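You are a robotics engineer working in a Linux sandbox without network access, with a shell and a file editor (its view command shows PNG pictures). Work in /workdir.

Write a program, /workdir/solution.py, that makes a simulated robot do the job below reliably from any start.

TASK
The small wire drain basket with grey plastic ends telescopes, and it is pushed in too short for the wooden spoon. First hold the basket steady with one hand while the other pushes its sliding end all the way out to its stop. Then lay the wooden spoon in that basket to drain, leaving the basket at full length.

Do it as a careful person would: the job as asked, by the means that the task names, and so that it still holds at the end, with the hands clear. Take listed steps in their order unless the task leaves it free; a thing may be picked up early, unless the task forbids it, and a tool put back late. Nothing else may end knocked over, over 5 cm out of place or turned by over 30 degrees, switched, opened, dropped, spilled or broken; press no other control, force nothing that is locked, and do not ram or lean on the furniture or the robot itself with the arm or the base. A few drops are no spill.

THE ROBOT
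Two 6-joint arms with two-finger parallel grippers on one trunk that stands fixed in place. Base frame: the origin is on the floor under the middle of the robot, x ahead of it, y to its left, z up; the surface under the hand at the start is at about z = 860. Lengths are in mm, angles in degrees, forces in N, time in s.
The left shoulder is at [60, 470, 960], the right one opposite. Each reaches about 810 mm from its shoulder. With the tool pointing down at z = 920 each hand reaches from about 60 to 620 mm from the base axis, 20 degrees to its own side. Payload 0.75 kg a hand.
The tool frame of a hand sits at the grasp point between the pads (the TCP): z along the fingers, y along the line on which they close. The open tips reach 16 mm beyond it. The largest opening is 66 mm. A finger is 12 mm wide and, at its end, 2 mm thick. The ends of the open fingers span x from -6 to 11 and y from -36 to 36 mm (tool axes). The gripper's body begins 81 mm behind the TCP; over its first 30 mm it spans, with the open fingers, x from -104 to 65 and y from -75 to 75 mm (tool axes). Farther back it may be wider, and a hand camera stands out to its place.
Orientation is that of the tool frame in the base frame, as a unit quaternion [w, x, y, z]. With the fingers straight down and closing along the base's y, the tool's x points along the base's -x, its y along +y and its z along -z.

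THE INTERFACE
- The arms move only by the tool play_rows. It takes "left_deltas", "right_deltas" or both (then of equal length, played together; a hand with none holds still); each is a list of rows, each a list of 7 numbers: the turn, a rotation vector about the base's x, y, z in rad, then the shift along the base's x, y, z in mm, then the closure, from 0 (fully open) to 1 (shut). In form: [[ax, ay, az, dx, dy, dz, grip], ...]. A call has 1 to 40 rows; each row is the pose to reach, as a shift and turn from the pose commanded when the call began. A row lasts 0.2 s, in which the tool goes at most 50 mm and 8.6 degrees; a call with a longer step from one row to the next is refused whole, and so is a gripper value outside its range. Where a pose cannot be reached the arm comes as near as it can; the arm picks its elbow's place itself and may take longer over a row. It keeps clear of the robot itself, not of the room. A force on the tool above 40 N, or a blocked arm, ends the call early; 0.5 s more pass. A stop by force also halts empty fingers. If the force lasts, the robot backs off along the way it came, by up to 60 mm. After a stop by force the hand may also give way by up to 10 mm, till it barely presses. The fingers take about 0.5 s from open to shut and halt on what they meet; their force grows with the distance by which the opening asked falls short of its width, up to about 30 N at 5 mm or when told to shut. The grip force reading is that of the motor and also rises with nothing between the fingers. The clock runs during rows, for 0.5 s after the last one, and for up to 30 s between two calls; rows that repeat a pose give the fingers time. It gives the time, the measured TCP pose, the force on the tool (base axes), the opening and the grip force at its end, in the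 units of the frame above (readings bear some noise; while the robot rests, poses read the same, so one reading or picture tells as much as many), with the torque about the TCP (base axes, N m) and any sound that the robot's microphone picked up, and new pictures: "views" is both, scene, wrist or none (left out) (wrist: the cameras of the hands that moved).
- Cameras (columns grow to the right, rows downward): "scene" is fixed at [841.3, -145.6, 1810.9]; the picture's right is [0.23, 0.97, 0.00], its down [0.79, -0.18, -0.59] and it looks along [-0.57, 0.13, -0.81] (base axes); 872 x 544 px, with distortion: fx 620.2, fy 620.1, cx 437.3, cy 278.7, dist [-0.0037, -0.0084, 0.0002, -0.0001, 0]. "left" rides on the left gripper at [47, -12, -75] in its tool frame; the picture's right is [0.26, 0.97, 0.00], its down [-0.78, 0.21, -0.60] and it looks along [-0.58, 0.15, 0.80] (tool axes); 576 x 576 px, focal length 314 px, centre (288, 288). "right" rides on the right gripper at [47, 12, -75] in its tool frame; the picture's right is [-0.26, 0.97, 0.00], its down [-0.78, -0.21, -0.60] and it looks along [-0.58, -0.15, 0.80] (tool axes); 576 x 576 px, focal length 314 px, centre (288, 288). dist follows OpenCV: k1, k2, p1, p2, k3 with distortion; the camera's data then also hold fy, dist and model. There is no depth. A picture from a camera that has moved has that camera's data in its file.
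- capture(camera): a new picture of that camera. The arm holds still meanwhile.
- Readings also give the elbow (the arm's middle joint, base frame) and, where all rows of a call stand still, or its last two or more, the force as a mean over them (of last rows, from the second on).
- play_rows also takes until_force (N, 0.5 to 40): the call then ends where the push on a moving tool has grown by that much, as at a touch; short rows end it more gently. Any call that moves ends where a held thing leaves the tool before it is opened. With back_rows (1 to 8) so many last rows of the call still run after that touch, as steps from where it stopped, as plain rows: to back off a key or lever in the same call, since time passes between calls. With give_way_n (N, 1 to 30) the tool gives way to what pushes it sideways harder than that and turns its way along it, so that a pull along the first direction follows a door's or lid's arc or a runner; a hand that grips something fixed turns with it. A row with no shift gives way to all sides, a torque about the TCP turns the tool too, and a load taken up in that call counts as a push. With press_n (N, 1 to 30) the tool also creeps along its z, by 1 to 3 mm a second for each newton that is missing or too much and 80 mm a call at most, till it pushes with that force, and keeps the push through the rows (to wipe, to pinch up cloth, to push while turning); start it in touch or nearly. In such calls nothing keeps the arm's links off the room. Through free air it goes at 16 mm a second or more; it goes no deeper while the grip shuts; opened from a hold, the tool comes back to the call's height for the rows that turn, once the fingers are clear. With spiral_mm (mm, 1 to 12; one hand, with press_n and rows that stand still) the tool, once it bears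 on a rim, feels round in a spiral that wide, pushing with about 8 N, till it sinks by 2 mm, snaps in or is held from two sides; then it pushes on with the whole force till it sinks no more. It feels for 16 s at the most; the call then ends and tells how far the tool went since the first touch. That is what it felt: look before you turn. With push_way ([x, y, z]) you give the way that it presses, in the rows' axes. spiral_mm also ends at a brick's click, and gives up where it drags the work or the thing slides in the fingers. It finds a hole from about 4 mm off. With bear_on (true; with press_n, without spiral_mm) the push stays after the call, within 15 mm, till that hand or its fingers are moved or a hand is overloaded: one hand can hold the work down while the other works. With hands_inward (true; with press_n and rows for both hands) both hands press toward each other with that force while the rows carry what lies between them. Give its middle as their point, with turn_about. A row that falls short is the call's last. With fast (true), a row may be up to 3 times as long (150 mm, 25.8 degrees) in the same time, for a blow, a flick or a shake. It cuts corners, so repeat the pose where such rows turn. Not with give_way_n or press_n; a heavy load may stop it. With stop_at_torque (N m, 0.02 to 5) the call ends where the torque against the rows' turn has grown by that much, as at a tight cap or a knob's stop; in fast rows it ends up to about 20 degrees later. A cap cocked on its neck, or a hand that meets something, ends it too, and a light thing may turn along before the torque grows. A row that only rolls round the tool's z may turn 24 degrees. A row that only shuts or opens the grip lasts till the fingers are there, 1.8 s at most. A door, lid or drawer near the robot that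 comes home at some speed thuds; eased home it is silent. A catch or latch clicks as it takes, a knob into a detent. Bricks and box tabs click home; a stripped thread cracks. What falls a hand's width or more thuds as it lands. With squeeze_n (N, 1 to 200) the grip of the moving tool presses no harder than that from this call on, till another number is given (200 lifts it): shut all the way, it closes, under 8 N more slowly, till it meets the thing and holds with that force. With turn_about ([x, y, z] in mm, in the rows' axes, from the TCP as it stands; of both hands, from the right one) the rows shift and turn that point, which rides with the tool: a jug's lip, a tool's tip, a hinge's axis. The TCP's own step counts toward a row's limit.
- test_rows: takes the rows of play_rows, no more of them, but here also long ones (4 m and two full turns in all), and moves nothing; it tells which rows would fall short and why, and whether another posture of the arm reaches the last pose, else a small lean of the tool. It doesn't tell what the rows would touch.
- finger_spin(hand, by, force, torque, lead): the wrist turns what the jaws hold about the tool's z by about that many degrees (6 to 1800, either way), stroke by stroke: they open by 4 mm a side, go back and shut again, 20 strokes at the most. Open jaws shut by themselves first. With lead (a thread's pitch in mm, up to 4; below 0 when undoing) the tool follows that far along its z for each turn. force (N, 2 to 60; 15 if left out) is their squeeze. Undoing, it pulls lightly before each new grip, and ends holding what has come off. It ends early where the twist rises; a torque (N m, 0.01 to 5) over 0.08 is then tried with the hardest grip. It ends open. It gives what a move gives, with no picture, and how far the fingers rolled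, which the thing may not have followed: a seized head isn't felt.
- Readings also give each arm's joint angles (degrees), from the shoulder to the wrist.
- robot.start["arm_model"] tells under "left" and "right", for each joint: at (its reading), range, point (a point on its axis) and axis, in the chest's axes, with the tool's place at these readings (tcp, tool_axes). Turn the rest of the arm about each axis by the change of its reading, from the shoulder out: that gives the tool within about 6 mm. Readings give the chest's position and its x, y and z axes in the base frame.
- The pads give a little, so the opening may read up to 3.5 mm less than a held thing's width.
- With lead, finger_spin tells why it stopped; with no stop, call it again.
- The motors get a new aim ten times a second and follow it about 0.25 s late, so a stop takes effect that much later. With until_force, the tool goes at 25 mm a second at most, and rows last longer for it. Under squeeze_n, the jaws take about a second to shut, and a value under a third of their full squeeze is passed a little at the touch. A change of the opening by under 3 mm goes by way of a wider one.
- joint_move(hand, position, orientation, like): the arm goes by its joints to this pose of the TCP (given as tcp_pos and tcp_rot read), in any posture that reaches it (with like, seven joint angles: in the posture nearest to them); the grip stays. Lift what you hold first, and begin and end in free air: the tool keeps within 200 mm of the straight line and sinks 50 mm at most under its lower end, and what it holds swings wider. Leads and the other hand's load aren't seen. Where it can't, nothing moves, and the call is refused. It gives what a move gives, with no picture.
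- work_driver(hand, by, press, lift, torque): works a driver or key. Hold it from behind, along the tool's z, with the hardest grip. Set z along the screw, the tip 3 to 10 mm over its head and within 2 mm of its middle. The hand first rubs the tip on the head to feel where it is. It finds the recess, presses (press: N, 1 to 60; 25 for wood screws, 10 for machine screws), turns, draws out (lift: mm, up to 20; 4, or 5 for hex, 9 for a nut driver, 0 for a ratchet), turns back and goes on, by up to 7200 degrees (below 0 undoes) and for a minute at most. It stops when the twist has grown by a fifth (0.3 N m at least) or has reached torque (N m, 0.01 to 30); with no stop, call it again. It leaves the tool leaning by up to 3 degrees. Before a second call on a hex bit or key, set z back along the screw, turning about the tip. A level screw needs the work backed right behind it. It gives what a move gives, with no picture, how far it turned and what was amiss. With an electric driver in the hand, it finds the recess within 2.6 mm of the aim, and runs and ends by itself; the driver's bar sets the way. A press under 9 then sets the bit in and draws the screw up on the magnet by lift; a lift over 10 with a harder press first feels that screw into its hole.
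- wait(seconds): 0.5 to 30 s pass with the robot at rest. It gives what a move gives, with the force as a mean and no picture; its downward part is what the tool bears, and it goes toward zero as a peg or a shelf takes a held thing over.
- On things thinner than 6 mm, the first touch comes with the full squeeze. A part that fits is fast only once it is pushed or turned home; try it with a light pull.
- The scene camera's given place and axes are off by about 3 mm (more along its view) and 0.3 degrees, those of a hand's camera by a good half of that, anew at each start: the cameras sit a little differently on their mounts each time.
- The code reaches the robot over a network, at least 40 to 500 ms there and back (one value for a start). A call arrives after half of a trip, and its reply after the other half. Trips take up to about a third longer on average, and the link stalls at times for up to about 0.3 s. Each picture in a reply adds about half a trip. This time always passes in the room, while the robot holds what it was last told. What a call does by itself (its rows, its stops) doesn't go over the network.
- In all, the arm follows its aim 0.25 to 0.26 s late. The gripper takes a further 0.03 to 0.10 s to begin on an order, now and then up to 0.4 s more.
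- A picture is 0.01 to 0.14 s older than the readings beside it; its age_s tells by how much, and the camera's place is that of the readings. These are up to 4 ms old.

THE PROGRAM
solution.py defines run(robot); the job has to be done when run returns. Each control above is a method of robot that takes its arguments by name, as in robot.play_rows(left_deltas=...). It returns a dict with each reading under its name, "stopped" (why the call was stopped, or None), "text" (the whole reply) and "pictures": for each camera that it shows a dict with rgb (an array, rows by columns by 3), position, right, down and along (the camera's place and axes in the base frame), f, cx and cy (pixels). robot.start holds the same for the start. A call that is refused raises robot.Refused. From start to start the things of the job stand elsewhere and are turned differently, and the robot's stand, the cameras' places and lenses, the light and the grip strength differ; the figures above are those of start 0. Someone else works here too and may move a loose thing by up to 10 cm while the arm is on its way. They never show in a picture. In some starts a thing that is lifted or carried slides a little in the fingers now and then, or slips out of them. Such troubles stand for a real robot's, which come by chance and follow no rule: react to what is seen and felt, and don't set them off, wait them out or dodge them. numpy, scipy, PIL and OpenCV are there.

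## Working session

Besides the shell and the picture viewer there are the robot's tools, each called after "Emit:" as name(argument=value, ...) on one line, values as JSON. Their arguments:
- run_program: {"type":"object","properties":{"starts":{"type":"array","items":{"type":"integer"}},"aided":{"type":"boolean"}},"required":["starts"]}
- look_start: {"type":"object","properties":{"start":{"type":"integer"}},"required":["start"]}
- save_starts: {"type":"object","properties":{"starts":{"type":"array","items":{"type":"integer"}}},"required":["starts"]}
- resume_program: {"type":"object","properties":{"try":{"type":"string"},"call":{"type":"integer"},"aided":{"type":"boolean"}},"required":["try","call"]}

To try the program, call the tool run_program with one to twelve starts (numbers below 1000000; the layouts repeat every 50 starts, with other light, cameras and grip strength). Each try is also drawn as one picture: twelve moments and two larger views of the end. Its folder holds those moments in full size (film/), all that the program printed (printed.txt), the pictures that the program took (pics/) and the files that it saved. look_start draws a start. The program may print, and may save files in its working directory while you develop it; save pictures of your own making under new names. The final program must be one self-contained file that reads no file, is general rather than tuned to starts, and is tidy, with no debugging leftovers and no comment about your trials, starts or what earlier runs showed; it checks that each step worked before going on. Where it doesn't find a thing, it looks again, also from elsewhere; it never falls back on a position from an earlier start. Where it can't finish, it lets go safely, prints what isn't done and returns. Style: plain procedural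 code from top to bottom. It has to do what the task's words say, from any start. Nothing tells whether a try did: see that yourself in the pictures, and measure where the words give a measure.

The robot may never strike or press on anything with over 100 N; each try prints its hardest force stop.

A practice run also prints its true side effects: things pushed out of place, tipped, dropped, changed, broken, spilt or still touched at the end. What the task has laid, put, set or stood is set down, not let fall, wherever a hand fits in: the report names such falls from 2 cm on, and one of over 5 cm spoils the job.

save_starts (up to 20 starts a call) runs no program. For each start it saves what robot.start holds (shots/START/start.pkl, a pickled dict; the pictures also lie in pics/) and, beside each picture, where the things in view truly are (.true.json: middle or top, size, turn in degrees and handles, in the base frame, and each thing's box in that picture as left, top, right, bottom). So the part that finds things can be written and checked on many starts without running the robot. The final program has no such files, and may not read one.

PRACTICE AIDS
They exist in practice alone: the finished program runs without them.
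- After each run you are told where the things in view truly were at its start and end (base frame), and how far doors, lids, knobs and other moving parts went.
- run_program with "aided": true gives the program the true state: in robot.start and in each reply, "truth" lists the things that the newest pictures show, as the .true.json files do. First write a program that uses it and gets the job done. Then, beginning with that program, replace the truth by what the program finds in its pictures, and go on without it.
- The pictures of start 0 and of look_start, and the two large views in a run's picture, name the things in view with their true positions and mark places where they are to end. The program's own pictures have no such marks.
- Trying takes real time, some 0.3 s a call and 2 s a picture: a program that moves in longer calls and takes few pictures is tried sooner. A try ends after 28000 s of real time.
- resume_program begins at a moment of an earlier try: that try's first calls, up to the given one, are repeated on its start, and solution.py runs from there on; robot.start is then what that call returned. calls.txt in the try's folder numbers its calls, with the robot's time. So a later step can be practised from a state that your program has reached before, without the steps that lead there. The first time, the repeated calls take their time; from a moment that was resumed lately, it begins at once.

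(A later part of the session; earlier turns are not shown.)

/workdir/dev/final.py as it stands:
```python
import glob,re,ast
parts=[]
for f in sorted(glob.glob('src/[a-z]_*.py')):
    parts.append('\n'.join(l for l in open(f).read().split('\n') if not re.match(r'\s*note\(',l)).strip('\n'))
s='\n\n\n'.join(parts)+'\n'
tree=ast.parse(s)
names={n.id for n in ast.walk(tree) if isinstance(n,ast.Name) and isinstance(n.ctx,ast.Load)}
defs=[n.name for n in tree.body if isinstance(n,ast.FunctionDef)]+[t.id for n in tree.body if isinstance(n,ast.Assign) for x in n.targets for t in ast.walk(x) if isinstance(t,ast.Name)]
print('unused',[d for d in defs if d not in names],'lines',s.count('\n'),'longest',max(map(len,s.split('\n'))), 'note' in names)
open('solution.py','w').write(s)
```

```bash
cd /workdir && python3 dev/final.py && sed -n 1,560p solution.py
```

```text
unused ['run'] lines 1391 longest 143 False
"""Extend the telescoping drain basket with two hands, then lay the wooden spoon in it.

Lengths are in mm. Poses are 4 x 4 matrices. The basket's own frame has u along the rods
toward the sliding end, v across them and z up from the counter.
"""
import itertools

import cv2
import numpy as np
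from scipy.spatial.transform import Rotation

TABLE = 860.0
TRAVEL = 110.0
RIM = 81.0
FLOOR = 11.0
HALF_WIDTH = 93.3
FIXED_WALL, FIXED_EDGE = -85.4, -121.0
SLIDING_WALL, SLIDING_EDGE = 170.4, 196.4
SLIDING_COLLAR, FIXED_COLLAR = -27.3, 112.3
OPEN_WIDTH = 66.0
TIP = 16.0
FIRST_LOOK, HOVER = 112.0, 75.0
RUN_UP = 20.0
LIFT, CARRY = 50.0, 115.0
DROOP = 0.72
NARROW_WIDTH, PICK_WIDTH, RELEASE_WIDTH = 34.0, 50.0, 40.0
SPOON_WIDTHS = (8.0, 32.0)
FULL = 108.5
FAINT_MATCH, LEAST_MATCH, GOOD_MATCH, SURE_MATCH = 0.35, 0.5, 0.65, 0.76
RELAY_COST, FAILURE_COST, SLIP_COST = 2.5, 1.5, 0.2
END_COSTS = {"fixed": 0.0, "sliding": 6.0}
ROUNDS = 24
SHIFT_LIMIT, TURN_LIMIT = 50.0, 30.0
PLANNED_SHARE, TOLERATED_SHARE = 0.88, 0.93
CLEAR_FRONT = 300.0
HANDS = ("left", "right")
OTHER = {"left": "right", "right": "left"}
DOWN = np.diag([-1.0, 1.0, -1.0])
CAMERA_PLACE, CAMERA_AXIS = np.array([47.0, 0, -75]), np.array([-0.58, 0, 0.81])
CLEAR_SIGHT = np.array([-0.42, 0, 0.907])
SAGGING = (0, 1, 1, 0, 0, 0)
CORNERS = np.array(list(itertools.product((0, 1), repeat=3)))


# ---------------------------------------------------------------- geometry

def turn(axis, degrees):
    """Rotation matrices about one of the axes x, y and z."""
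    vectors = np.outer(degrees, np.eye(3)["xyz".index(axis)])
    return Rotation.from_rotvec(vectors, degrees=True).as_matrix().reshape(np.shape(degrees) + (3, 3))


def pose(position, rotation):
    position, rotation = np.asarray(position, float), np.asarray(rotation, float)
    out = np.zeros(np.broadcast_shapes(position.shape[:-1], rotation.shape[:-2]) + (4, 4))
    out[..., :3, :3], out[..., :3, 3], out[..., 3, 3] = rotation, position, 1.0
    return out


def shifted(frame, shift):
    return pose(frame[..., :3, 3] + shift, frame[..., :3, :3])


def apply(frame, points):
    return np.asarray(points, float) @ np.swapaxes(frame[..., :3, :3], -1, -2) + frame[..., None, :3, 3]


def wrap(degrees):
    return (degrees + 180.0) % 360.0 - 180.0


def rotation_between(start, end):
    return Rotation.from_matrix(end[:3, :3] @ start[:3, :3].T).as_rotvec()


# ---------------------------------------------------------------- pictures

def finger_corners(width, side):
    """Corners of one finger's hull in the tool frame."""
    rings = ((TIP, -6, 8, 3), (-25, -18, 20, 17), (-55, -27, 28, 27), (-80, -20, 20, 28))
    return np.array([[x, side * (width / 2 + y), z] for z, x0, x1, thick in rings for x in (x0, x1) for y in (0, thick)])


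def make_view(picture, tool=None, width=OPEN_WIDTH):
    """An undistorted picture as maps of plastic and of wood, with its camera and a mask of usable pixels.

    Colour ratios hardly depend on shading: against the counter the plastic is bluer and the
    wood far redder. For a hand camera, tool is that hand's pose and width its opening.
    """
    rgb = np.asarray(picture["rgb"], np.float32)
    lens = np.array([picture["f"], picture.get("fy", picture["f"]), picture["cx"] - 0.5, picture["cy"] - 0.5])
    if picture.get("dist") is not None:
        matrix = np.array([[lens[0], 0, lens[2]], [0, lens[1], lens[3]], [0, 0, 1]])
        rgb = cv2.undistort(rgb, matrix, np.asarray(picture["dist"], float))
    if tool is not None:
        rgb = cv2.resize(rgb, None, fx=0.5, fy=0.5, interpolation=cv2.INTER_AREA)
        lens = np.r_[lens[:2] / 2, lens[2:] / 2 - 0.25]
    rgb = cv2.GaussianBlur(rgb, (0, 0), 0.6)
    axes = Rotation.from_matrix(np.array([picture["right"], picture["down"], picture["along"]]).T).as_matrix()
    view = {"camera": pose(picture["position"], axes), "lens": lens, "tool": tool}
    hidden = np.zeros(rgb.shape[:2], np.uint8)
    if tool is not None:
        for side in (-1, 1):
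            outline = project(view, apply(tool, finger_corners(width, side)))
            cv2.fillConvexPoly(hidden, cv2.convexHull(outline.astype(np.int32)), 1)
        hidden = cv2.dilate(hidden, np.ones((7, 7), np.uint8))
    light = rgb.max(2)
    usable = (hidden == 0) & (light > 20)
    log = np.log(rgb + 8)
    counter = usable & (rgb[..., 1] >= np.percentile(rgb[..., 1][usable], 50))
    blue, red = (ratio - np.median(ratio[counter]) for ratio in (log[..., 2] - log[..., 0], log[..., 0] - log[..., 1]))
    view["usable"], view["light"], view["blue"] = usable.astype(np.float32), log[..., 1].copy(), blue
    view["plastic"] = np.stack([np.clip(blue, -0.1, 0.3), usable & (red < 0.25)]).astype(np.float32)
    view["wood"] = np.stack([0.6 * np.clip(np.minimum(red, -0.65 * blue) - 0.08, 0, 0.25), usable]).astype(np.float32)
    return view


def project(view, points):
    local = (points - view["camera"][:3, 3]) @ view["camera"][:3, :3]
    return local[..., :2] / np.maximum(local[..., 2:], 3.0) * view["lens"][:2] + view["lens"][2:]


def sample(view, image, points):
    pixels = project(view, points).astype(np.float32)
    return cv2.remap(image, pixels[..., 0], pixels[..., 1], cv2.INTER_LINEAR)


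def cropped(view, points):
    """The part of a view around some points, or None where they are out of sight."""
    size = view["wood"].shape[:0:-1]
    pixels = project(view, points)
    low, high = np.clip(pixels.min(0) - 25, 0, size).astype(int), np.clip(pixels.max(0) + 25, 0, size).astype(int)
    if (high - low).min() < 40:
        return None
    part = {name: view[name][:, low[1]:high[1], low[0]:high[0]] for name in ("plastic", "wood")}
    return {**view, **part, "lens": view["lens"] - np.r_[0, 0, low]}


def band_pass(image, usable, blur):
    def smooth(sigma):
        return cv2.GaussianBlur(image * usable, (0, 0), sigma) / (cv2.GaussianBlur(usable, (0, 0), sigma) + 1e-3)
    return smooth(blur) - smooth(4 * blur + 3)


# ---------------------------------------------------------------- the two things

def basket_shape(slide):
    """The basket as convex pieces with their shades, and the bars that mark it from above.

    A bar is u, z, its extent along u and v, and the axis of a plan across which it is a ridge.
    Trust is how firmly a fit holds to the hand's readings of height and tilt, leeway how far it
    may depart from them, and contrast how strongly the thing must stand out for a full match.
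    """
    rows = []

    def add(shade, u0, u1, v0, v1, z0, z1, pieces=1):
        cuts = np.linspace(v0, v1, pieces + 1)
        rows.extend((shade, u0, u1, a, b, z0, z1) for a, b in zip(cuts, cuts[1:]))

    for wall, edge in ((FIXED_WALL, FIXED_EDGE), (SLIDING_WALL + slide, SLIDING_EDGE + slide)):
        back = wall + 4.6 * np.sign(edge - wall)
        add(1, wall, edge, -HALF_WIDTH, HALF_WIDTH, RIM - 1, RIM, 4)
        add(1, wall, back, -91.4, 91.4, 66, RIM - 1, 4)
        add(1, wall, back, -78.5, 78.5, 0, 15.3, 4)
        for bar in (np.arange(8) - 3.5) * 18.8:
            add(1, wall, back, bar - 3.3, bar + 3.3, 15.3, 66)
        for side in (-1, 1):
            add(1, wall, back, side * 79.7, side * 91.4, 9, 66)
    collars = (SLIDING_COLLAR + slide, FIXED_COLLAR)
    for collar in collars:
        add(1.9, collar - 7.6, collar + 7.6, -77.7, 77.7, 0, 12.4, 4)
        for side in (-1, 1):
            add(1.9, collar - 7.6, collar + 7.6, side * 80.8, side * 89.7, 16.1, 75.2)
    rods = [(k % 2, (k - 4) * 17.5, 7.2) for k in range(9)]
    rods += [(k % 2, side * 86, 70 - 15 * k) for k in range(4) for side in (-1, 1)]
    spans = ((FIXED_WALL, collars[0] - 7.6, (0,)), (collars[0] + 7.6, collars[1] - 7.6, (0, 1)),
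             (collars[1] + 7.6, SLIDING_WALL + slide, (1,)))
    for start, end, halves in spans:
        for half, v, z in rods:
            if half in halves:
                add(-0.4, start, end, v - 3, v + 3, z - 3, z + 3)
    rows = np.array(rows)
    bars = [((FIXED_WALL + FIXED_EDGE) / 2, RIM, 28, 164, 1), ((SLIDING_WALL + SLIDING_EDGE) / 2 + slide, RIM, 28, 164, 1),
            *((collar, FLOOR, 20, 164, 1) for collar in collars)]
    return {"stuff": "plastic", "shades": rows[:, 0], "pieces": rows[:, CORNERS + [1, 3, 5]], "bars": bars,
            "trust": 0.02, "leeway": (28, 12), "contrast": 0.06}


def spoon_shape(_slide=0.0):
    """The spoon in the same terms. Its u runs from the bowl to the handle's end."""
    # u, half width, underside, top
    sections = ((-132.4, 3.6, 13.7, 16.8), (-126, 18, 9.3, 17.6), (-110, 26.9, 5.3, 20.4), (-90, 30.9, 0, 20.9),
                (-72, 26.7, 0, 17.2), (-55, 18.2, 1.2, 14.4), (-40, 9.4, 1.1, 12.6), (-25, 6.7, 3.4, 12.5),
                (50, 8, 0.4, 11.9), (122, 11.3, 0, 10.6), (132.9, 8.7, 1, 9.2))
    rings = np.array([[[u, side * half * share, z] for side in (-1, 1)
                       for share, z in ((0.4, low), (1, 0.3 * low + 0.7 * top), (0.8, top))] for u, half, low, top in sections])
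    pieces = np.concatenate([rings[:-1], rings[1:]], axis=1)
    bars = [(-88, 14, 60, 52, 0), (-88, 14, 60, 52, 0), (-10, 10, 52, 20, 0), (40, 10, 52, 20, 0), (90, 10, 52, 20, 0)]
    return {"stuff": "wood", "shades": np.ones(len(pieces)), "pieces": pieces, "bars": bars,
            "trust": 1.0, "leeway": (90, 30), "contrast": 0.13}


# ---------------------------------------------------------------- finding things in a view

def level_frame(place):
    """The frame of a thing on the counter. A place is x, y, yaw, slide, rise, tilt x, tilt y.

    The last three take up the difference between a hand's true pose and its reading.
    """
    return pose([place[0], place[1], TABLE + place[4]], turn("z", place[2]))


def hand_tilt(place):
    return Rotation.from_rotvec([place[5], place[6], 0.0], degrees=True).as_matrix()


def target(place, local):
    """The reading at which a hand has a given pose in the frame of a thing that it has seen."""
    tool = level_frame(place) @ local
    return pose(tool[:3, 3], hand_tilt(place) @ tool[:3, :3])


def seen_frame(view, place):
    """The frame of a thing as it appears to a camera that is taken to be where it is read."""
    if view["tool"] is None:
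        return level_frame(place)
    pivot, tilt = view["tool"][:3, 3], hand_tilt(place)
    return pose(pivot - tilt @ pivot, tilt) @ level_frame(place)


def draw(view, shape, place):
    """A picture of a thing's shades, painted from the far pieces to the near ones."""
    frame, pieces = seen_frame(view, place), shape["pieces"]
    eye = apply(np.linalg.inv(frame), view["camera"][None, :3, 3])[0]
    gap = np.abs(np.clip(eye, pieces.min(1), pieces.max(1)) - eye)
    order = np.lexsort((-gap[:, 1] - gap[:, 2], -np.round(gap[:, 0], 1)))
    corners = apply(frame, pieces)
    pixels = project(view, corners)
    size = view["wood"].shape[:0:-1]
    ahead = ((corners - view["camera"][:3, 3]) @ view["camera"][:3, 2]).min(1) > 3
    shown = ahead & (pixels.max(1) > 0).all(1) & (pixels.min(1) < size).all(1)
    fine = np.round((pixels * 3 + 1) * 16).astype(np.int32)
    image = np.full((size[1] * 3, size[0] * 3), 50, np.uint8)
    for i in order[shown[order]]:
        cv2.fillConvexPoly(image, cv2.convexHull(fine[i]), int(50 + 100 * shape["shades"][i]), cv2.LINE_8, 4)
    return (cv2.resize(image, size, interpolation=cv2.INTER_AREA).astype(np.float32) - 50) / 100


def fit(view, shape_of, place, blurs, free_slide=False):
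    """Adjust a place until the drawn thing matches the picture. Gives the place and the match, up to 1."""
    place = np.array(place, float)
    shape = shape_of(place[3])
    points = apply(level_frame(place), shape["pieces"].reshape(-1, 3))
    part = cropped(view, points) if view["tool"] is None else view
    if part is None:
        return place, 0.0
    picture, usable = part[shape["stuff"]]
    free = [0, 1, 2] + [3] * free_slide + [4, 5, 6] * (view["tool"] is not None)
    stiffness = np.array([0, 0, 0, 0, 1 / 12, 1 / 5, 1 / 5])[free] ** 2
    pixel = np.linalg.norm(points.mean(0) - view["camera"][:3, 3]) / view["lens"][0]
    match = 0.0
    for blur in blurs:
        wanted = band_pass(picture, usable, blur)
        steps = max(0.5 * blur, 0.8) * pixel * np.array([1, 1, 0.5, 1, 1.5, 0.35, 0.35])
        for _ in range(8):
            shape = shape_of(place[3])
            drawn = band_pass(draw(part, shape, place), usable, blur)
            near = usable * (cv2.GaussianBlur(np.abs(drawn), (0, 0), 2 * blur) > 0.02)
            if near.sum() < 500:
                return place, 0.0
            match = (near * wanted * drawn).sum() / np.sqrt((near * wanted ** 2).sum() * (near * drawn ** 2).sum() + 1e-9)
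            gain = max((near * wanted * drawn).sum() / (near * drawn ** 2).sum(), 0.06)
            match *= min(gain / shape["contrast"], 1)
            residual = wanted - gain * drawn
            weight = (near / (1 + (residual / 0.03) ** 2)).ravel()
            slopes = []
            for k in free:
                ends = [place + sign * steps[k] * np.eye(7)[k] for sign in (1, -1)]
                pair = [draw(part, shape_of(end[3]) if k == 3 else shape, end) for end in ends]
                slopes.append(gain * band_pass(pair[0] - pair[1], usable, blur).ravel() / 2)
            slopes = np.array(slopes)
            normal = (slopes * weight) @ slopes.T
            prior = shape["trust"] * np.trace(normal) / len(free) * stiffness / steps[0] ** 2
            normal += np.diag(prior * steps[free] ** 2 + 0.002 * np.trace(normal) / len(free) + 1e-9)
            change = np.linalg.solve(normal, slopes @ (weight * residual.ravel()) - prior * steps[free] * place[free])
            change *= min(1.4, 4 / max(np.abs(change).max(), 1e-6))
            place[free] += change * steps[free]
            place[3] = np.clip(place[3], -5, TRAVEL + 8)
            if np.abs(change).max() < 0.2:
                break
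    plausible = abs(place[4]) < shape["leeway"][0] and np.hypot(*place[5:]) < shape["leeway"][1]
    return place, float(match) if plausible else 0.0


def guesses(view, shape_of, around, radius, turns, count):
    """Places near a given one where a thing's bars show best in plans of the view."""
    shape, cell = shape_of(around[3]), 4.0
    ticks = np.arange(-radius - 340, radius + 340, cell)
    along, across = np.meshgrid(ticks, ticks)
    picture = np.clip(view[shape["stuff"]].prod(0), -0.03, 0.22)
    found = []
    for yaw in around[2] + turns:
        frame = seen_frame(view, np.r_[around[:2], yaw, around[3:]])
        plans = {z: sample(view, picture, apply(frame, np.stack([along, across, np.full_like(along, z)], -1)))
                 for z in {bar[1] for bar in shape["bars"]}}
        score = np.zeros(along.shape)
        for u, z, length, width, axis in shape["bars"]:
            size = (int(length / cell), int(width / cell))
            bar = cv2.blur(plans[z], size)
            ridge = bar - (np.roll(bar, size[1 - axis], axis) + np.roll(bar, -size[1 - axis], axis)) / 2
            score += np.roll(np.sqrt(np.clip(ridge, 0, 0.12)), -round(u / cell), 1)
        score[np.hypot(along, across) > radius] = 0
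        for _ in range(3):
            i = np.unravel_index(score.argmax(), score.shape)
            shift = turn("z", yaw) @ [along[i], across[i], 0]
            found.append((score[i], np.r_[around[:2] + shift[:2], wrap(yaw), around[3:]]))
            score[np.hypot(along - along[i], across - across[i]) < 40] = 0
    places = []
    for _, place in sorted(found, key=lambda item: -item[0]):
        if all(np.hypot(*(place - other)[:2]) > 35 or abs(wrap(place[2] - other[2])) > 15 for other in places):
            places.append(place)
    return places[:count]


def best_fit(view, shape_of, places, free_slide=False):
    """The best of the fits from several places, and its match."""
    coarse, fine = ((5, 2.5), (2.5, 1)) if view["tool"] is None else ((10, 5), (2.5, 1))
    rough = sorted((fit(view, shape_of, place, coarse, free_slide) for place in places), key=lambda found: -found[1])
    starts = [places[0], *(place for place, _ in rough[:3])]
    return max((fit(view, shape_of, place, fine, free_slide) for place in starts), key=lambda found: found[1])


def end_for_end(place):
    """The place of a basket with the same outline and its two ends exchanged."""
    reach = FIXED_WALL + SLIDING_WALL + place[3]
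    x, y, _ = level_frame(place)[:3, 3] + reach * level_frame(place)[:3, 0]
    return np.r_[x, y, wrap(place[2] + 180), place[3:]]


def search_basket(view, slides, last):
    """Find the basket anywhere on the counter, trying some slides. Gives its place and the match."""
    places = [place for slide in slides
              for place in guesses(view, basket_shape, np.array([450, 50, 0, slide, 0, 0, 0]), 450, np.arange(0, 180, 5.0), 4)]
    place, _ = best_fit(view, basket_shape, places, True)
    ways = [way for way in (place, end_for_end(place)) if last is None or abs(wrap(way[2] - last[2])) <= 90]
    return best_fit(view, basket_shape, ways, True)


def things_beyond(view, basket):
    """Points, in the basket's frame, at which a view from above shows something other than counter round its sliding end.

    Things have sharp outlines, and most are yellower than the counter.
    """
    frame = seen_frame(view, basket)
    outline = project(view, apply(frame, basket_shape(basket[3])["pieces"].reshape(-1, 3)))
    usable = cv2.fillConvexPoly(view["usable"].copy(), cv2.convexHull(outline.astype(np.int32)), 0)
    slope = np.hypot(cv2.Sobel(view["light"], -1, 1, 0), cv2.Sobel(view["light"], -1, 0, 1)) / 8
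    u, v = np.meshgrid(np.arange(0, 420, 2.0), np.arange(-250, 250, 2.0))
    cells = np.stack([u, v, np.zeros_like(u)], -1)
    usable, slope, blue = (sample(view, image, apply(frame, cells))
                           for image in (cv2.erode(usable, np.ones((7, 7))), slope, cv2.GaussianBlur(view["blue"], (0, 0), 1.5)))
    usable = usable > 0.99
    beside = usable & (u < SLIDING_EDGE + basket[3] + 70) & (np.abs(v) < 150)
    if beside.sum() < 300:
        return np.zeros((0, 3))
    marked = usable & ((slope > 0.07) | (blue < np.percentile(blue[beside], 80) - 0.11))
    _, labels, sizes, _ = cv2.connectedComponentsWithStats(marked.astype(np.uint8))
    return cells[::2, ::2][(marked & (sizes[labels, cv2.CC_STAT_AREA] > 60))[::2, ::2]]


def search_spoon(view):
    """Find the spoon anywhere on the counter. Gives its place and the match."""
    around = np.array([400, 0, 0, 0, 0, 0, 0.0])
    return best_fit(view, spoon_shape, guesses(view, spoon_shape, around, 450, np.arange(0, 360, 6.0), 4))


# ---------------------------------------------------------------- moving

def tool_pose(rig, hand):
    reading = rig["reading"]
    w, x, y, z = reading[hand + "_tcp_rot"]
    return pose(reading[hand + "_tcp_pos"], Rotation.from_quat([x, y, z, w]).as_matrix())


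def opening(rig, hand):
    return rig["reading"][hand + "_grip_width"]


def line(start, end, step):
    """Poses along a straight move, at most a step and 8 degrees apart."""
    shift, rotation = end[:3, 3] - start[:3, 3], rotation_between(start, end)
    count = int(max(np.linalg.norm(shift) / step, np.degrees(np.linalg.norm(rotation)) / 8)) + 1
    shares = np.arange(1, count + 1)[:, None] / count
    return pose(start[:3, 3] + shares * shift, Rotation.from_rotvec(shares * rotation).as_matrix() @ start[:3, :3])


def command_for(arm, joints, senses):
    """The pose to command so that joints which trail by their friction come to rest at these angles.

    A sense is 1 for a joint that last turned up its scale and -1 for one that turned down it.
    The shoulder's friction grows with the arm's reach.
    """
    tool = links_for(arm, joints)[1]
    reach = np.linalg.norm((tool[..., :3, 3] - 100 * tool[..., :3, 2] - arm["shoulder"])[..., :2], axis=-1)
    slack = np.array([0.12, 0.0, 0.3, 0.12, 0.2, 0.12]) + np.multiply.outer(reach, [0, 0.002, 0, 0, 0, 0])
    sag = np.array([0.0, 0.0, 0.45, 0.0, 0.1, 0.0]) + np.multiply.outer(reach, [0, 0.0028, 0, 0, 0, 0])
    return links_for(arm, joints - sag + slack * senses)[1]


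def send(rig, hand, origin, commands, **options):
    """Play some poses as rows from the pose last commanded. Gives the reason of an early stop, or None."""
    rows = [[*rotation_between(origin, tool).tolist(), *(tool - origin)[:3, 3].tolist(), rig["closure"][hand]]
            for tool in commands]
    try:
        rig["reading"] = rig["robot"].play_rows(**{hand + "_deltas": rows}, **options)
    except rig["robot"].Refused as refusal:
        return str(refusal)
    if rig["reading"]["stopped"]:
        rig["senses"][hand][:] = SAGGING
    return rig["reading"]["stopped"]


def play(rig, hand, path):
    """Take a hand along some poses, reckoned from where it is read. Gives the reason of an early stop, or None."""
    arm, senses = rig["arm"][hand], rig["senses"][hand]
    joints = joints_for(arm, np.array([tool_pose(rig, hand), *path]))
    commands = [command_for(arm, joints[0], senses)]
    for last, wanted in zip(joints, joints[1:]):
        turning = (np.abs(wanted - last) > 0.04) & (np.sign(wanted - last) != senses)
        senses[turning] = np.sign(wanted - last)[turning]
        if turning[1]:
            commands.extend(line(commands[-1], command_for(arm, last, senses), 45))
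        commands.extend(line(commands[-1], command_for(arm, wanted, senses), 45))
    for first in range(0, len(commands) - 1, 40):
        stopped = send(rig, hand, commands[first], commands[first + 1:first + 41])
        if stopped:
            return stopped
    return None


def slide_to(rig, hand, goal, step=15.0):
    return play(rig, hand, line(tool_pose(rig, hand), goal, step))


def miss(rig, hand, goal):
    return np.linalg.norm((tool_pose(rig, hand) - goal)[:3, 3])


def settle_at(rig, hand, goal, within=3.0, step=15.0):
    """Move in a line and correct until the reading agrees or a second stop comes. True where the hand got near the goal."""
    stops = 0
    for _ in range(4):
        stops += bool(slide_to(rig, hand, goal, step))
        if stops > 1 or miss(rig, hand, goal) < within:
            break
    return miss(rig, hand, goal) < within + 8


def set_opening(rig, hand, width, **options):
    """Open or shut a hand where it stands, going on where a stop halts the fingers."""
    rig["closure"][hand] = float(np.clip(1 - width / OPEN_WIDTH, 0, 1))
    for _ in range(3):
        if not send(rig, hand, np.eye(4), [np.eye(4)] * 2, **options):
            break


def joint_path(arm, waypoints):
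    """Poses along straight moves of the joints through some waypoints."""
    path = []
    for start, end in zip(waypoints, waypoints[1:]):
        fine = links_for(arm, np.linspace(joints_for(arm, start), joints_for(arm, end), 41))[1]
        length = max(np.linalg.norm(np.diff(fine[:, :3, 3], axis=0), axis=1).max() / 32,
                     max(np.linalg.norm(rotation_between(a, b)) for a, b in zip(fine, fine[1:])) / np.radians(6.5))
        count = int(40 * length) + 2
        path.extend(links_for(arm, np.linspace(joints_for(arm, start), joints_for(arm, end), count))[1][1:])


def raised(arm, tool, height):
    """A pose at least this high, drawn toward the shoulder as far as the reach demands."""
    inward = np.r_[(arm["shoulder"] - tool[:3, 3])[:2], 0]
    inward /= np.linalg.norm(inward)
    tools = shifted(tool, np.outer(np.arange(0, 200, 10), inward) + [0, 0, max(height - tool[2, 3], 0)])
    return tools[np.argmin(strain(arm, tools) + 0.1 * np.arange(len(tools)))]


def route(rig, hand, goal):
    """A path through free air over the things on the counter that keeps clear of the other arm."""
    arm, start, other = rig["arm"][hand], tool_pose(rig, hand), tool_pose(rig, OTHER[hand])
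    lowest = min(TABLE + 135, start[2, 3] - 20, goal[2, 3] - 20)
    far = np.linalg.norm((goal - start)[:3, 3]) > 90 or np.linalg.norm(rotation_between(start, goal)) > 0.6
    options = [] if far else [[start, goal]]
    for height in (TABLE + 185, TABLE + 250):
        options.append([start, raised(arm, start, height), raised(arm, goal, height), goal])
    options.append([start, raised(arm, start, TABLE + 250), rig["parking"][hand], raised(arm, goal, TABLE + 250), goal])
    best = None
    for waypoints in options:
        path = joint_path(arm, waypoints)
        gap = min(arms_gap(rig, {hand: tool, OTHER[hand]: other}) for tool in path[::-2])
        if path[:, 2, 3].min() >= lowest and (best is None or gap > best[1]):
            best = (path, gap)
        if best is not None and best[1] > 45:
            break
    return path if best is None else best[0]


def carrying_height(tool, held, basket):
    """The height at which some held points pass over the basket's rim even if they droop, or a low one away from it."""
    near = outside_basket(basket, apply(tool, held)[:, None]) < 40
    if not near.any():
        return TABLE + TIP + LIFT
    return TABLE + TIP + RIM + DROOP * np.linalg.norm(held[near], axis=1).max()


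def level_route(arm, start, goal, held, basket):
    """A path that keeps some held points level, turns them on the first half of the way and rises before the basket."""
    change = goal[:3, :3] @ start[:3, :3].T
    yaw = np.degrees(np.arctan2(change[1, 0] - change[0, 1], change[0, 0] + change[1, 1]))
    tilt = Rotation.from_matrix(turn("z", -yaw) @ change).as_rotvec()
    options = []
    for angle in (yaw, yaw - 360 * np.sign(yaw)):
        moved = np.r_[np.linspace(0, 0.5, int(abs(angle) / 20) + 3), 0.75, 1]
        turned = np.minimum(2 * moved, 1)
        axes = turn("z", angle * turned) @ Rotation.from_rotvec(np.outer(turned, tilt)).as_matrix() @ start[:3, :3]
        tools = pose(start[:3, 3] + np.outer(moved, (goal - start)[:3, 3]), axes)
        heights = np.maximum.accumulate([carrying_height(tool, held, basket) for tool in (*tools, goal)])[1:]
        steps = zip((start, *tools), (min(heights[0], TABLE + TIP + RIM + 15), *heights))
        options.append(np.array([start, *(raised(arm, tool, height) for tool, height in steps), goal]))
    return joint_path(arm, min(options, key=lambda waypoints: np.abs(np.diff(joints_for(arm, waypoints), axis=0)).max()))


def travel(rig, hand, goal):
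    """Carry a hand through free air to a pose. True where it got there."""
    for _ in range(2):
        if not play(rig, hand, route(rig, hand, goal)):
            return settle_at(rig, hand, goal, 5.0)
    return False


def look(rig, camera):
    picture = rig["robot"].capture(camera=camera)["pictures"][camera]
    if camera == "scene":
        return make_view(picture)
    return make_view(picture, tool_pose(rig, camera), opening(rig, camera))


# ---------------------------------------------------------------- the arms and what they must keep clear of

def arm_geometry(start, hand):
    model = start["arm_model"][hand]
    shoulder, elbow, wrist = (np.array(model["point"][k]) for k in (1, 3, 5))
    return {"shoulder": shoulder + start["chest position"], "upper": np.linalg.norm(elbow - shoulder),
            "fore": np.linalg.norm(wrist - elbow), "hand": np.linalg.norm(np.array(model["tcp"]) - wrist)}


def joints_for(arm, tool):
    """Waist, upper arm's lean, elbow's bend and three wrist angles. The bend is 0 out of reach."""
    wrist = tool[..., :3, 3] - arm["hand"] * tool[..., :3, 2] - arm["shoulder"]
    upper, fore = arm["upper"], arm["fore"]
    waist = np.degrees(np.arctan2(wrist[..., 1], wrist[..., 0]))
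```

```bash
cd /workdir && for d in runs/039_*; do echo "== $d"; cat $d/printed.txt; grep -iE "put|back|drag|home" $d/debug.txt | head -8; done
```

```text
== runs/039_start352
  backed 6.12 
== runs/039_start353
  backed 1.30  | B445,174,-175,110 S278,-109,869,-120,0
== runs/039_start354
  backed 3.91  | B470,141,-84,110 S276,-114,869,-90,0
== runs/039_start358
  backed 1.28  | B467,222,24,110 S296,-61,869,-99,0
== runs/039_start365
  backed 3.87  | B501,66,175,110 S326,-164,869,-90,0
== runs/039_start367
  backed 5.37  | B389,148,-162,110 S317,-189,869,-45,0
== runs/039_start369
  backed 7.79  | B382,106,-9,110 S285,-213,869,-44,0
== runs/039_start374
  backed 5.67  | B372,251,-3,110 S274,-185,869,-74,0
== runs/039_start376
  backed 9.00  | B455,123,128,110 S333,-238,869,-102,0
== runs/039_start379
  backed 4.62  | B488,155,25,110 S339,-198,869,-61,0
== runs/039_start387
  backed 3.56  | B544,127,178,110 S291,-167,869,-67,0
== runs/039_start415
  backed 4.66  | B515,48,174,110 S367,-244,869,-76,0
```

```bash
cd /workdir && sed -n 560,990p solution.py
```

```text
    waist = np.degrees(np.arctan2(wrist[..., 1], wrist[..., 0]))
    bend = np.arccos(np.clip(((wrist ** 2).sum(-1) - upper ** 2 - fore ** 2) / (2 * upper * fore), -1, 1))
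    lean = (np.arctan2(np.hypot(wrist[..., 0], wrist[..., 1]), wrist[..., 2])
            - np.arctan2(fore * np.sin(bend), upper + fore * np.cos(bend)))
    rest = np.swapaxes(turn("z", waist) @ turn("y", np.degrees(lean + bend)), -1, -2) @ tool[..., :3, :3]
    angles = (lean, bend, np.arctan2(rest[..., 1, 2], rest[..., 0, 2]), np.arccos(np.clip(rest[..., 2, 2], -1, 1)),
              np.arctan2(rest[..., 2, 1], -rest[..., 2, 0]))
    return np.stack([waist, *np.degrees(angles)], -1)


def links_for(arm, joints):
    """Elbow and tool pose for some joint angles."""
    waist, lean, bend, roll, pitch, spin = np.moveaxis(joints, -1, 0)
    elbow = arm["shoulder"] + arm["upper"] * (turn("z", waist) @ turn("y", lean))[..., 2]
    forearm = turn("z", waist) @ turn("y", lean + bend)
    axes = forearm @ turn("z", roll) @ turn("y", pitch) @ turn("z", spin)
    return elbow, pose(elbow + arm["fore"] * forearm[..., 2] + arm["hand"] * axes[..., 2], axes)


def shortfall(value, good, bad):
    """A cost that is 0 at a good value, rises to 1 near a bad one and is prohibitive beyond."""
    share = np.maximum((value - good) / (bad - good), 0)
    return share ** 2 + 100 * (share >= 1)


def cheapest(plans):
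    return min((plan for plan in plans if plan is not None and plan["cost"] < 100), key=lambda plan: plan["cost"], default=None)


def strain(arm, tool):
    """The cost of the posture for a tool pose: high near a joint's limit or a straight arm.

    The elbow's friction reads as a force on the tool, the more so the nearer the elbow is to
    the line from shoulder to tool, until it sets off the stop on force.
    """
    joints = joints_for(arm, tool)
    _, lean, bend, roll, pitch, spin = np.moveaxis(joints, -1, 0)
    elbow, reach = links_for(arm, joints)[0] - arm["shoulder"], tool[..., :3, 3] - arm["shoulder"]
    lever = np.linalg.norm(np.cross(elbow, reach), axis=-1) / np.linalg.norm(reach, axis=-1)
    return (5 * shortfall(lever, 210, 120) + shortfall(bend, 36, 18) + shortfall(bend, 135, 155) + shortfall(lean, 68, 78)
            + shortfall(np.abs(roll), 90, 140) + shortfall(pitch, 112, 122) + shortfall(pitch, 30, 12)
            + shortfall(np.abs(spin), 140, 165))


def shunned(rig, hand, tools):
    """The cost of tool poses that resemble those of attempts which failed."""
    cost = np.zeros(tools.shape[:-2])
    for tool, blame in rig["failed"][hand]:
        near = np.linalg.norm((tools - tool)[..., :3, 3], axis=-1) < 60
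        cost += blame * (near & ((tools * tool)[..., :3, :3].sum((-1, -2)) > 2.9))
    return cost


def body_points():
    """Points over the gripper's rail, its two cameras and the wrist, in the tool frame."""
    boxes = (((-30, 25), (-76, 76), (-118, -78)), ((25, 66), (-22, 22), (-85, -65)),
             ((-108, -30), (-25, 25), (-135, -88)), ((-35, 35), (-35, 35), (-235, -118)))
    ticks = [[np.linspace(a, b, int(np.ceil((b - a) / step)) + 1) for a, b in box] for box, step in zip(boxes, (20, 22, 26, 40))]
    return np.array([point for axes in ticks for point in itertools.product(*axes)])


def finger_points(width):
    rings = np.array([finger_corners(width, side).reshape(4, 4, 3) for side in (-1, 1)])
    return np.concatenate([(rings[:, :-1] + k * np.diff(rings, axis=1)).reshape(-1, 3) for k in (0, 0.25, 0.5, 0.75)])


def basket_gap(points, slide):
    """The least distance from points in the basket's frame to its ends, sides and floor, or the counter."""
    far = SLIDING_EDGE + slide
    boxes = (((FIXED_EDGE, 0, 0), (FIXED_WALL, HALF_WIDTH, RIM)), ((SLIDING_WALL + slide, 0, 0), (far, HALF_WIDTH, RIM)),
             ((FIXED_EDGE, 79, 0), (far, HALF_WIDTH, RIM - 4)), ((FIXED_EDGE, 0, 0), (far, HALF_WIDTH, FLOOR)))
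    folded = np.stack([points[..., 0], np.abs(points[..., 1]), points[..., 2]], -1)
    gaps = [np.linalg.norm(folded - np.clip(folded, low, high), axis=-1) for low, high in boxes]
    return np.min([*gaps, points[..., 2]], axis=(0, -1))


def outside_basket(basket, points):
    """How far the nearest of some points lies outside the basket's outline, seen from above."""
    u, v, _ = np.moveaxis(apply(np.linalg.inv(level_frame(basket)), points), -1, 0)
    return np.max([FIXED_EDGE - u, u - SLIDING_EDGE - basket[3], np.abs(v) - HALF_WIDTH], axis=0).min(-1, initial=1000)


def extended(basket):
    return np.r_[basket[:3], TRAVEL, basket[4:]]


def middle_of(basket):
    return apply(level_frame(basket), [[(FIXED_WALL + SLIDING_WALL + basket[3]) / 2, 0, 0]])[0]


def lies_in(spoon, basket):
    """Whether the spoon's middle is between the basket's walls."""
    return bool(outside_basket(basket, level_frame(spoon)[None, :3, 3]) < -10)


def displacement(basket, home):
    """The share of the allowed shift or turn by which the basket is off its home, the place where it first stood."""
    marks = [[0, 0, 0], [(FIXED_WALL + SLIDING_WALL) / 2, 0, 0]]
    shifts = np.linalg.norm(apply(level_frame(basket), marks) - apply(level_frame(home), marks), axis=1)
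    return max(shifts.max() / SHIFT_LIMIT, abs(wrap(basket[2] - home[2])) / TURN_LIMIT)


def map_cells(points):
    return tuple(np.clip((points[..., k] + 800) // 4, 0, 399).astype(int) for k in (0, 1))


def clearance_map(things):
    """For the cells of a plan of the counter, the distance to the nearest of some points."""
    free = np.ones((400, 400), np.uint8)
    free[map_cells(things)] = 0
    return 4 * np.minimum(cv2.distanceTransform(free, cv2.DIST_L2, 5), 400)


def overhang(rig, frame, points):
    """How far points reach out of the space between the robot and the basket, where other things stand."""
    corners = apply(frame, [[u, v, 0] for u in (FIXED_EDGE, SLIDING_EDGE + TRAVEL) for v in (-HALF_WIDTH, HALF_WIDTH)])[:, :2]
    front = [rig["arm"][hand]["shoulder"][:2] + [ahead, 0] for hand in HANDS for ahead in (-200, 330)]
    hull = cv2.convexHull(np.float32([*corners, *front]))[:, 0].astype(float)
    edges = np.roll(hull, -1, 0) - hull
    normals = np.c_[edges[:, 1], -edges[:, 0]] / np.linalg.norm(edges, axis=1)[:, None]
    outside = (points[..., :2] @ normals.T - (normals * hull).sum(1)).max(-1)
    return np.minimum(outside, TABLE + 240 - points[..., 2]).max(-1)


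def arm_points(arm, tool):
    """Points over a whole arm, and the thickness round each."""
    elbow, _ = links_for(arm, joints_for(arm, tool))
    wrist = tool[:3, 3] - arm["hand"] * tool[:3, 2]
    links = np.r_[np.linspace(arm["shoulder"], elbow, 8), np.linspace(elbow, wrist, 10)]
    hand = apply(tool, np.r_[body_points()[::2], finger_corners(OPEN_WIDTH, 1), finger_corners(OPEN_WIDTH, -1)])
    return np.r_[links, hand], np.r_[np.full(len(links), 45.0), np.full(len(hand), 4.0)]


def arms_gap(rig, tools):
    (a, thick_a), (b, thick_b) = (arm_points(rig["arm"][hand], tools[hand]) for hand in HANDS)
    return (np.linalg.norm(a[:, None] - b[None], axis=-1) - thick_a[:, None] - thick_b).min()


def parking_pose(arm, eye):
    """A raised pose on the arm's own side in which it hides the least of the counter from the scene camera."""
    sights = np.array(list(itertools.product(range(180, 621, 40), range(-340, 461, 40), [TABLE]))) - eye
    sights /= np.linalg.norm(sights, axis=1)[:, None]
    plans = []
    for swing, reach in itertools.product((0, 20, 40, 60, 80), (240, 200, 160)):
        heading = turn("z", swing * np.sign(arm["shoulder"][1]))
        tool = pose(arm["shoulder"] + heading @ [reach, 0, 170], heading @ DOWN)
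        points, thickness = arm_points(arm, tool)
        across = np.linalg.norm(np.cross(sights[:, None], points - eye), axis=-1)
        plans.append({"cost": (across < thickness + 15).any(1).mean() + 0.001 * len(plans), "tool": tool})
    return cheapest(plans)["tool"]


def lookout(rig, point):
    """A hand and a pose from which its camera looks down on a point of the counter from well above all things."""
    ticks = np.arange(-180, 181, 30)
    x, y, lean, spin = np.array(list(itertools.product(ticks, ticks, (0, 15, 30, 45), range(-135, 136, 15)))).T
    tips = np.stack([point[0] + x, point[1] + y, np.full(len(x), TABLE + 265)], -1)
    plans = []
    for hand in HANDS:
        outward = tips - rig["arm"][hand]["shoulder"]
        heading = np.degrees(np.arctan2(outward[:, 1], outward[:, 0]))
        tools = pose(tips, turn("z", heading) @ turn("y", -lean) @ turn("z", spin) @ DOWN)
        sight = np.r_[point[:2], TABLE] - apply(tools, [CAMERA_PLACE])[:, 0]
        sight /= np.linalg.norm(sight, axis=1)[:, None]
        costs = (strain(rig["arm"][hand], tools) + 40 * (1 + sight[:, 2]) + (spin / 135) ** 2
                 + 40 * (1 - (sight * (tools[:, :3, :3] @ CLEAR_SIGHT)).sum(1)))
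        plans.append({"cost": costs.min(), "hand": hand, "tool": tools[costs.argmin()]})
    return cheapest(plans)


# ---------------------------------------------------------------- planning the two hands at the basket

def end_approaches(forward_leans, spins):
    """Ways to stand over an end of the basket: offset across it, two leans and the tool's axes."""
    v, side, forward, spin = np.array(list(itertools.product(
        (-60, -30, 0, 30, 60), np.arange(-56, 57, 8), forward_leans, spins))).T
    return v, side, forward, turn("y", -forward) @ turn("x", side) @ turn("z", spin) @ DOWN


def backed_off(tool, height):
    """The pose drawn back along the fingers until it is this much higher."""
    return shifted(tool, height * tool[..., :3, 2] / tool[..., 2:3, 2])


def stations_cost(rig, hand, frame, stations):
    """The cost of reach and clearance over some (tool pose in the basket's frame, slide) pairs."""
    costs = []
    for local, slide in stations:
        tool = frame @ local
        reach = strain(rig["arm"][hand], tool)
        cost, some = reach.copy(), reach < 100
        cost[some] += shortfall(basket_gap(apply(local[some], body_points()), slide), 25, 6)
        body = apply(tool[some], body_points()[::2])
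        cost[some] += (np.maximum(overhang(rig, frame, body) + 15, 0) / 35) ** 2
        cost[some] += 2 * np.maximum(1 - rig["clearance"][map_cells(body)].min(1) / 30, 0) ** 2
        costs.append(cost)
    return np.max(costs, axis=0)


def side_cost(local, width):
    """The cost of fingers that come near the rods along the basket's sides."""
    fingers = apply(local, finger_points(width))
    fingers[..., 1] = np.abs(fingers[..., 1])
    gaps = np.linalg.norm(fingers - np.clip(fingers, (FIXED_WALL, 81, 0), (SLIDING_EDGE + TRAVEL, HALF_WIDTH, RIM - 6)), axis=-1)
    return shortfall(gaps.min(-1), 24, 6)


def first_look_cost(rig, hand, tools):
    """The cost of standing high over some poses for a first look. Falling short there does little harm."""
    return np.minimum(strain(rig["arm"][hand], backed_off(tools, FIRST_LOOK)), 2) / 2


def view_cost(local):
    """The cost of a hand camera that looks along the counter rather than down on it."""
    return 1.5 * (1 + (local[..., :3, :3] @ CAMERA_AXIS)[..., 2]) ** 2


def hold_options(rig, hand, frame, spot_frame, slide, end="fixed"):
    """Grips on the rim of one end, best first, in the basket's frame. They must also serve at the spot's frame."""
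    v, side, forward, axes = end_approaches(np.arange(-32, 41, 8), (-90, 90))
    u, yaw = ((FIXED_WALL + FIXED_EDGE) / 2, 0) if end == "fixed" else ((SLIDING_WALL + SLIDING_EDGE) / 2 + slide, 180)
    grips = pose([u, 0, RIM], turn("z", yaw)) @ pose(np.outer(v, [0, 1, 0]) + 10 * axes[..., 2], axes)
    stations = ((grips, slide), (backed_off(grips, HOVER), slide))
    cost = np.maximum(stations_cost(rig, hand, frame, stations), stations_cost(rig, hand, spot_frame, stations))
    cost += (side / 45) ** 2 + ((forward - 10) / 24) ** 2 + 0.4 * (v / 60) ** 2 + view_cost(grips) + side_cost(grips, OPEN_WIDTH)
    cost += 0.5 * (axes[:, 1, 0] * v < 0) + shunned(rig, hand, frame @ grips) + first_look_cost(rig, hand, frame @ grips)
    return [(cost[i], grips[i]) for i in np.argsort(cost)[:60] if cost[i] < 100]


def push_options(rig, hand, frame, slide):
    """Ways to set fingers against the inside of the sliding end, best first: cost, pose and opening.

    Shut fingers push where there is room. An open hand astride the rim pushes with its inner
    finger where the end moves toward the arm, and two fingertips do it at the edge of the reach.
    """
    ways = ((0, (-90, 90), np.arange(-8, 57, 8), 45, 16, 0.0),
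            (OPEN_WIDTH, (-90, 90), np.arange(-32, 17, 8), 52, 0, 0.4),
            (26, (0, 180), np.arange(24, 65, 8), 56, 30, 0.5))
    options = []
    for width, spins, leans, tip_height, liked, extra in ways:
        v, side, forward, axes = end_approaches(leans, spins)
        fingers = finger_points(width) @ np.swapaxes(axes, -1, -2)
        pushing = np.ones(fingers.shape[:2], bool)
        if width == OPEN_WIDTH:
            pushing = np.outer(axes[:, 0, 1], finger_points(width)[:, 1]) < 0
        height = tip_height - np.where(pushing, fingers[..., 2], 99).min(1)
        pushing &= fingers[..., 2] + height[:, None] < RIM + 3
        lead = np.where(pushing, fingers[..., 0], -99).max(1)
        touches = pose(np.stack([SLIDING_WALL + slide - lead, v, height], -1), axes)
        before = shifted(touches, [-RUN_UP, 0, 0])
        after = shifted(touches, [TRAVEL - slide + 10, 0, 0])
        cost = stations_cost(rig, hand, frame, ((before, slide), (backed_off(before, HOVER), slide), (after, TRAVEL + 10)))
        cost += extra + (side / 50) ** 2 + ((forward - liked) / 32) ** 2 + 0.8 * (v / 60) ** 2 + view_cost(touches)
        cost += side_cost(touches, width) + shortfall(fingers[..., 2].min(1) + height, 30, 14)
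        cost += shunned(rig, hand, frame @ touches) + first_look_cost(rig, hand, frame @ before)
        options += [(cost[i], touches[i], width) for i in np.flatnonzero(cost < 100)]
    return sorted(options, key=lambda option: option[0])[:60]


def plan_hands(rig, basket, spot):
    """Choose the holding hand, its grip and the other hand's push for a basket that is first set at a spot."""
    slide, frame = basket[3], level_frame(spot)
    pairs = []
    for holder in HANDS:
        pushes = push_options(rig, OTHER[holder], frame, slide)
        holds = hold_options(rig, holder, level_frame(basket), frame, slide) if pushes else []
        pairs += [(a + b, holder, grip, touch, width) for (a, grip), (b, touch, width) in itertools.product(holds, pushes)]
    best = {"cost": 100}
    for cost, holder, grip, touch, width in sorted(pairs, key=lambda pair: pair[0])[:400]:
        if cost >= best["cost"]:
            break
        before = shifted(touch, [-RUN_UP, 0, 0])
        stations = (before, backed_off(before, HOVER), shifted(touch, [TRAVEL - slide, 0, 0]))
        gap = min(arms_gap(rig, {holder: frame @ grip, OTHER[holder]: frame @ tool}) for tool in stations)
        cost += 2 * shortfall(gap, 70, 25)
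        if cost < best["cost"]:
            best = {"cost": cost, "holder": holder, "grip": grip, "touch": touch, "width": width, "spot": spot}
    return best


def basket_spots(basket, home, obstacles):
    """Where the basket may stand at full length, each with the cost of getting it there and of any lack of room.

    That is where it is, or a little aside, nearer or turned from its home.
    """
    spots = [(20.0 * (displacement(basket, home) > TOLERATED_SHARE), basket)]
    for x, y, yaw in itertools.product((0, -12, -24, -35, -43), range(-36, 37, 12), range(-24, 25, 6)):
        spot = np.r_[home[:3] + [x, y, yaw], basket[3:]]
        share = displacement(spot, home)
        if share <= PLANNED_SHARE:
            effort = 0.3 + np.linalg.norm((spot - basket)[:2]) / 30 + abs(wrap(spot[2] - basket[2])) / 14
            spots.append((effort + (max(share - 0.6, 0) / 0.2) ** 2, spot))
    return [(cost + min((max(18 - outside_basket(extended(spot), obstacles), 0) / 8) ** 2, 60), spot) for cost, spot in spots]


def plan_shift(rig, basket, spot, further_cost):
    """Choose a hand and a grip with which to slide the basket to a spot, or None."""
    return cheapest({"cost": cost + end_cost + further_cost, "holder": hand, "grip": grip, "spot": spot}
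                    for hand in HANDS for end, end_cost in END_COSTS.items()
                    for cost, grip in hold_options(rig, hand, level_frame(basket), level_frame(spot), basket[3], end)[:1])


def plan_return(rig, basket, home, obstacles):
    """Choose how to slide a displaced basket back to its home, or None."""
    spots = [(cost + 3 * displacement(spot, home) ** 2, spot) for cost, spot in basket_spots(basket, home, obstacles)[1:]]
    return cheapest(plan_shift(rig, basket, spot, cost) for cost, spot in sorted(spots, key=lambda entry: entry[0])[:6])


def plan_extension(rig, basket, home, obstacles):
    """Choose a spot where the full length has room and is in reach, and the work of the hands there, or None.

    Where the hand that can slide the basket there is not the one to hold it, the plan is only the shift.
    """
    ranked = []
    for cost, spot in basket_spots(basket, home, obstacles):
        ends = apply(level_frame(spot), [[FIXED_WALL, 0, RIM], [SLIDING_WALL + TRAVEL, 0, 0]])
        reaches = [np.linalg.norm(ends - [rig["arm"][hand]["shoulder"], rig["arm"][OTHER[hand]]["shoulder"]], axis=1) for hand in HANDS]
        ranked.append((cost + ((np.maximum(np.array(reaches) - [720, 600], 0) / [30, 55]) ** 2).sum(1).min(), cost, spot))
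    best = None
    for count, (rough, cost, spot) in enumerate(sorted(ranked, key=lambda entry: entry[0])[:60]):
        if best is not None and (count > 9 or rough + 1 > best["cost"]):
            break
        plan = plan_hands(rig, basket, spot)
        if plan["cost"] > 5 and spot is not basket:
            plan = cheapest([plan, plan_shift(rig, basket, spot, 2 + plan_hands(rig, spot, spot)["cost"])]) or plan
        best = cheapest([best, {**plan, "cost": plan["cost"] + cost}])
    return best


# ---------------------------------------------------------------- planning the spoon's way

def spoon_points():
    return spoon_shape()["pieces"].reshape(-1, 3)


def spoon_grips():
    """Grips across the handle with the fingertips level with its underside, in the spoon's frame, and their costs."""
    u, tilt, side, spin = np.array(list(itertools.product(
        (-20, -5, 10, 25, 65, 105), np.arange(-36, 37, 6), (-12, 0, 12), (0, 180)))).T
    axes = turn("y", tilt) @ turn("x", side) @ turn("z", spin) @ DOWN
    tips = np.stack([u, np.zeros(len(u)), 7 * np.abs(np.sin(np.radians(tilt))) + np.abs(side) / 3], -1)
    grips = pose(tips - TIP * axes[..., 2], axes)
    return grips, ((u + 20) / 28) ** 2 + (tilt / 30) ** 2 + (side / 12) ** 2 + view_cost(grips)


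def held_points(plan):
    """Points over the spoon in the frame of the hand that holds it."""
    return apply(np.linalg.inv(plan["grip"]), spoon_points())


def gripper_gap(basket, tools, width):
    """The clearance between the basket and grippers at some poses, leaving out the fingers' ends."""
    fingers = finger_points(width)
    points = np.r_[body_points()[body_points()[:, 2] > -120], fingers[fingers[:, 2] < -10][::3]]
    return basket_gap(apply(np.linalg.inv(level_frame(basket)) @ tools, points), basket[3])


def reach_costs(rig, hand, frames):
    """For each of some frames of the spoon and each grip, the cost of reaching it and of standing over it."""
    tools = frames[:, None] @ spoon_grips()[0]
    arm = rig["arm"][hand]
    return np.maximum(strain(arm, tools), strain(arm, shifted(tools, [0, 0, HOVER]))) + shunned(rig, hand, tools)


def way_out(rig, plan, tool, basket):
    """A short shift along the counter that takes the gripped spoon away from the basket and from the counter's edge."""
    shifts = np.array(list(itertools.product((0, -15, 15, -30, 30, 45), (0, -15, 15, -30, 30), [0.0])))
    room = outside_basket(basket, apply(shifted(tool, shifts), held_points(plan)))
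    if room[0] < -45:
        return shifts[0]
    depth = tool[0, 3] + shifts[:, 0] - rig["edge"]
    costs = (strain(rig["arm"][plan["hand"]], shifted(tool, shifts + [0, 0, LIFT])) + np.linalg.norm(shifts, axis=1) / 100
             + (np.maximum(35 - room, 0) / 15) ** 2 + np.maximum(70 - depth, 0) / 20)
    return shifts[costs.argmin()]


def basket_beds(rig, hand, basket):
    """For each grip, the best pose of the spoon on the basket's floor, in the basket's frame, and its cost.

    The spoon hides the basket from a camera that looks along it.
    """
    middle = (FIXED_WALL + SLIDING_WALL + TRAVEL) / 2
    u, v, yaw, roll, way = np.array(list(itertools.product(
        np.arange(-24, 25, 12), np.arange(-24, 25, 12), np.arange(-18, 19, 6), np.arange(-16, 17, 8), (0, 180)))).T
    beds = pose(np.stack([middle + u, v, np.full(len(u), FLOOR)], -1), turn("z", way + yaw) @ turn("x", roll))
    points = apply(beds, spoon_points())
    fits = (shortfall(np.abs(points[..., 0] - middle).max(1), 135, 168)
            + shortfall(np.abs(points[..., 1]).max(1), 36, 68) + (roll / 16) ** 2)
    beds, fits = beds[fits < 100], fits[fits < 100]
    choices = []
    for grip in spoon_grips()[0]:
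        tools = level_frame(basket) @ beds @ grip
        costs = fits + 2 * shortfall(grip[2, :3] @ CAMERA_AXIS, -0.52, -0.33) + strain(rig["arm"][hand], shifted(tools, [0, 0, CARRY - FLOOR]))
        some = np.argsort(costs)[:80]
        costs = costs[some] + 2 * shortfall(gripper_gap(basket, tools[some], RELEASE_WIDTH), 24, 4)
        choices.append((beds[some[costs.argmin()]], costs.min()))
    return [np.array(column) for column in zip(*choices)]


def counter_spots(rig, spoon, basket):
    """Frames on the free strip of counter before the basket where the spoon could change hands, and their costs."""
    x, y, yaw = np.array(list(itertools.product(np.arange(20, 121, 25), np.arange(-240, 241, 30), np.arange(-45, 46, 15)))).T
    spots = pose(np.stack([rig["edge"] + x, y, np.full(len(x), TABLE)], -1), turn("z", np.copysign(90, wrap(spoon[2])) + yaw))
    points = apply(spots, spoon_points())
    costs = (2 * shortfall(outside_basket(basket, points), 80, 20) + shortfall(points[..., 0].min(1) - rig["edge"], 20, -12)
             + shortfall(points[..., 0].max(1), 400, 480) + ((y - spoon[1]) / 250) ** 2)
    return spots[costs < 100], costs[costs < 100]


def turn_costs(arm, starts, ends):
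    return ((joints_for(arm, starts) - joints_for(arm, ends))[..., 5] / 160) ** 2


def plan_laying(rig, spoon, basket):
    """Choose a hand, its grip and opening at the spoon, and where it lays it. None where the arms can't do it.

    The bed is in the basket's frame. While the basket is short, or where no one hand reaches
    both things well, the plan has a spot on the counter instead, from which the spoon can be taken on.
    """
    grips, grip_costs = spoon_grips()
    frame, long_basket = level_frame(spoon), extended(basket)
    spots, spot_costs = counter_spots(rig, spoon, long_basket)
    gaps = gripper_gap(basket, frame @ grips, NARROW_WIDTH)
    widths = np.clip(NARROW_WIDTH + 2 * (gaps - 14), NARROW_WIDTH, PICK_WIDTH)
    plans, relays, onward = [], {}, np.full(len(spots), np.inf)
    for hand in HANDS:
        arm = rig["arm"][hand]
        beds, bed_costs = basket_beds(rig, hand, long_basket)
        laid, bed_costs = level_frame(basket) @ beds @ grips, bed_costs + 10 * (grips[:, 0, 3] > 45)
        picks = (grip_costs + 3 * shortfall(gaps, 32, 4) + reach_costs(rig, hand, frame[None])[0]
                 + first_look_cost(rig, hand, frame @ grips))
```

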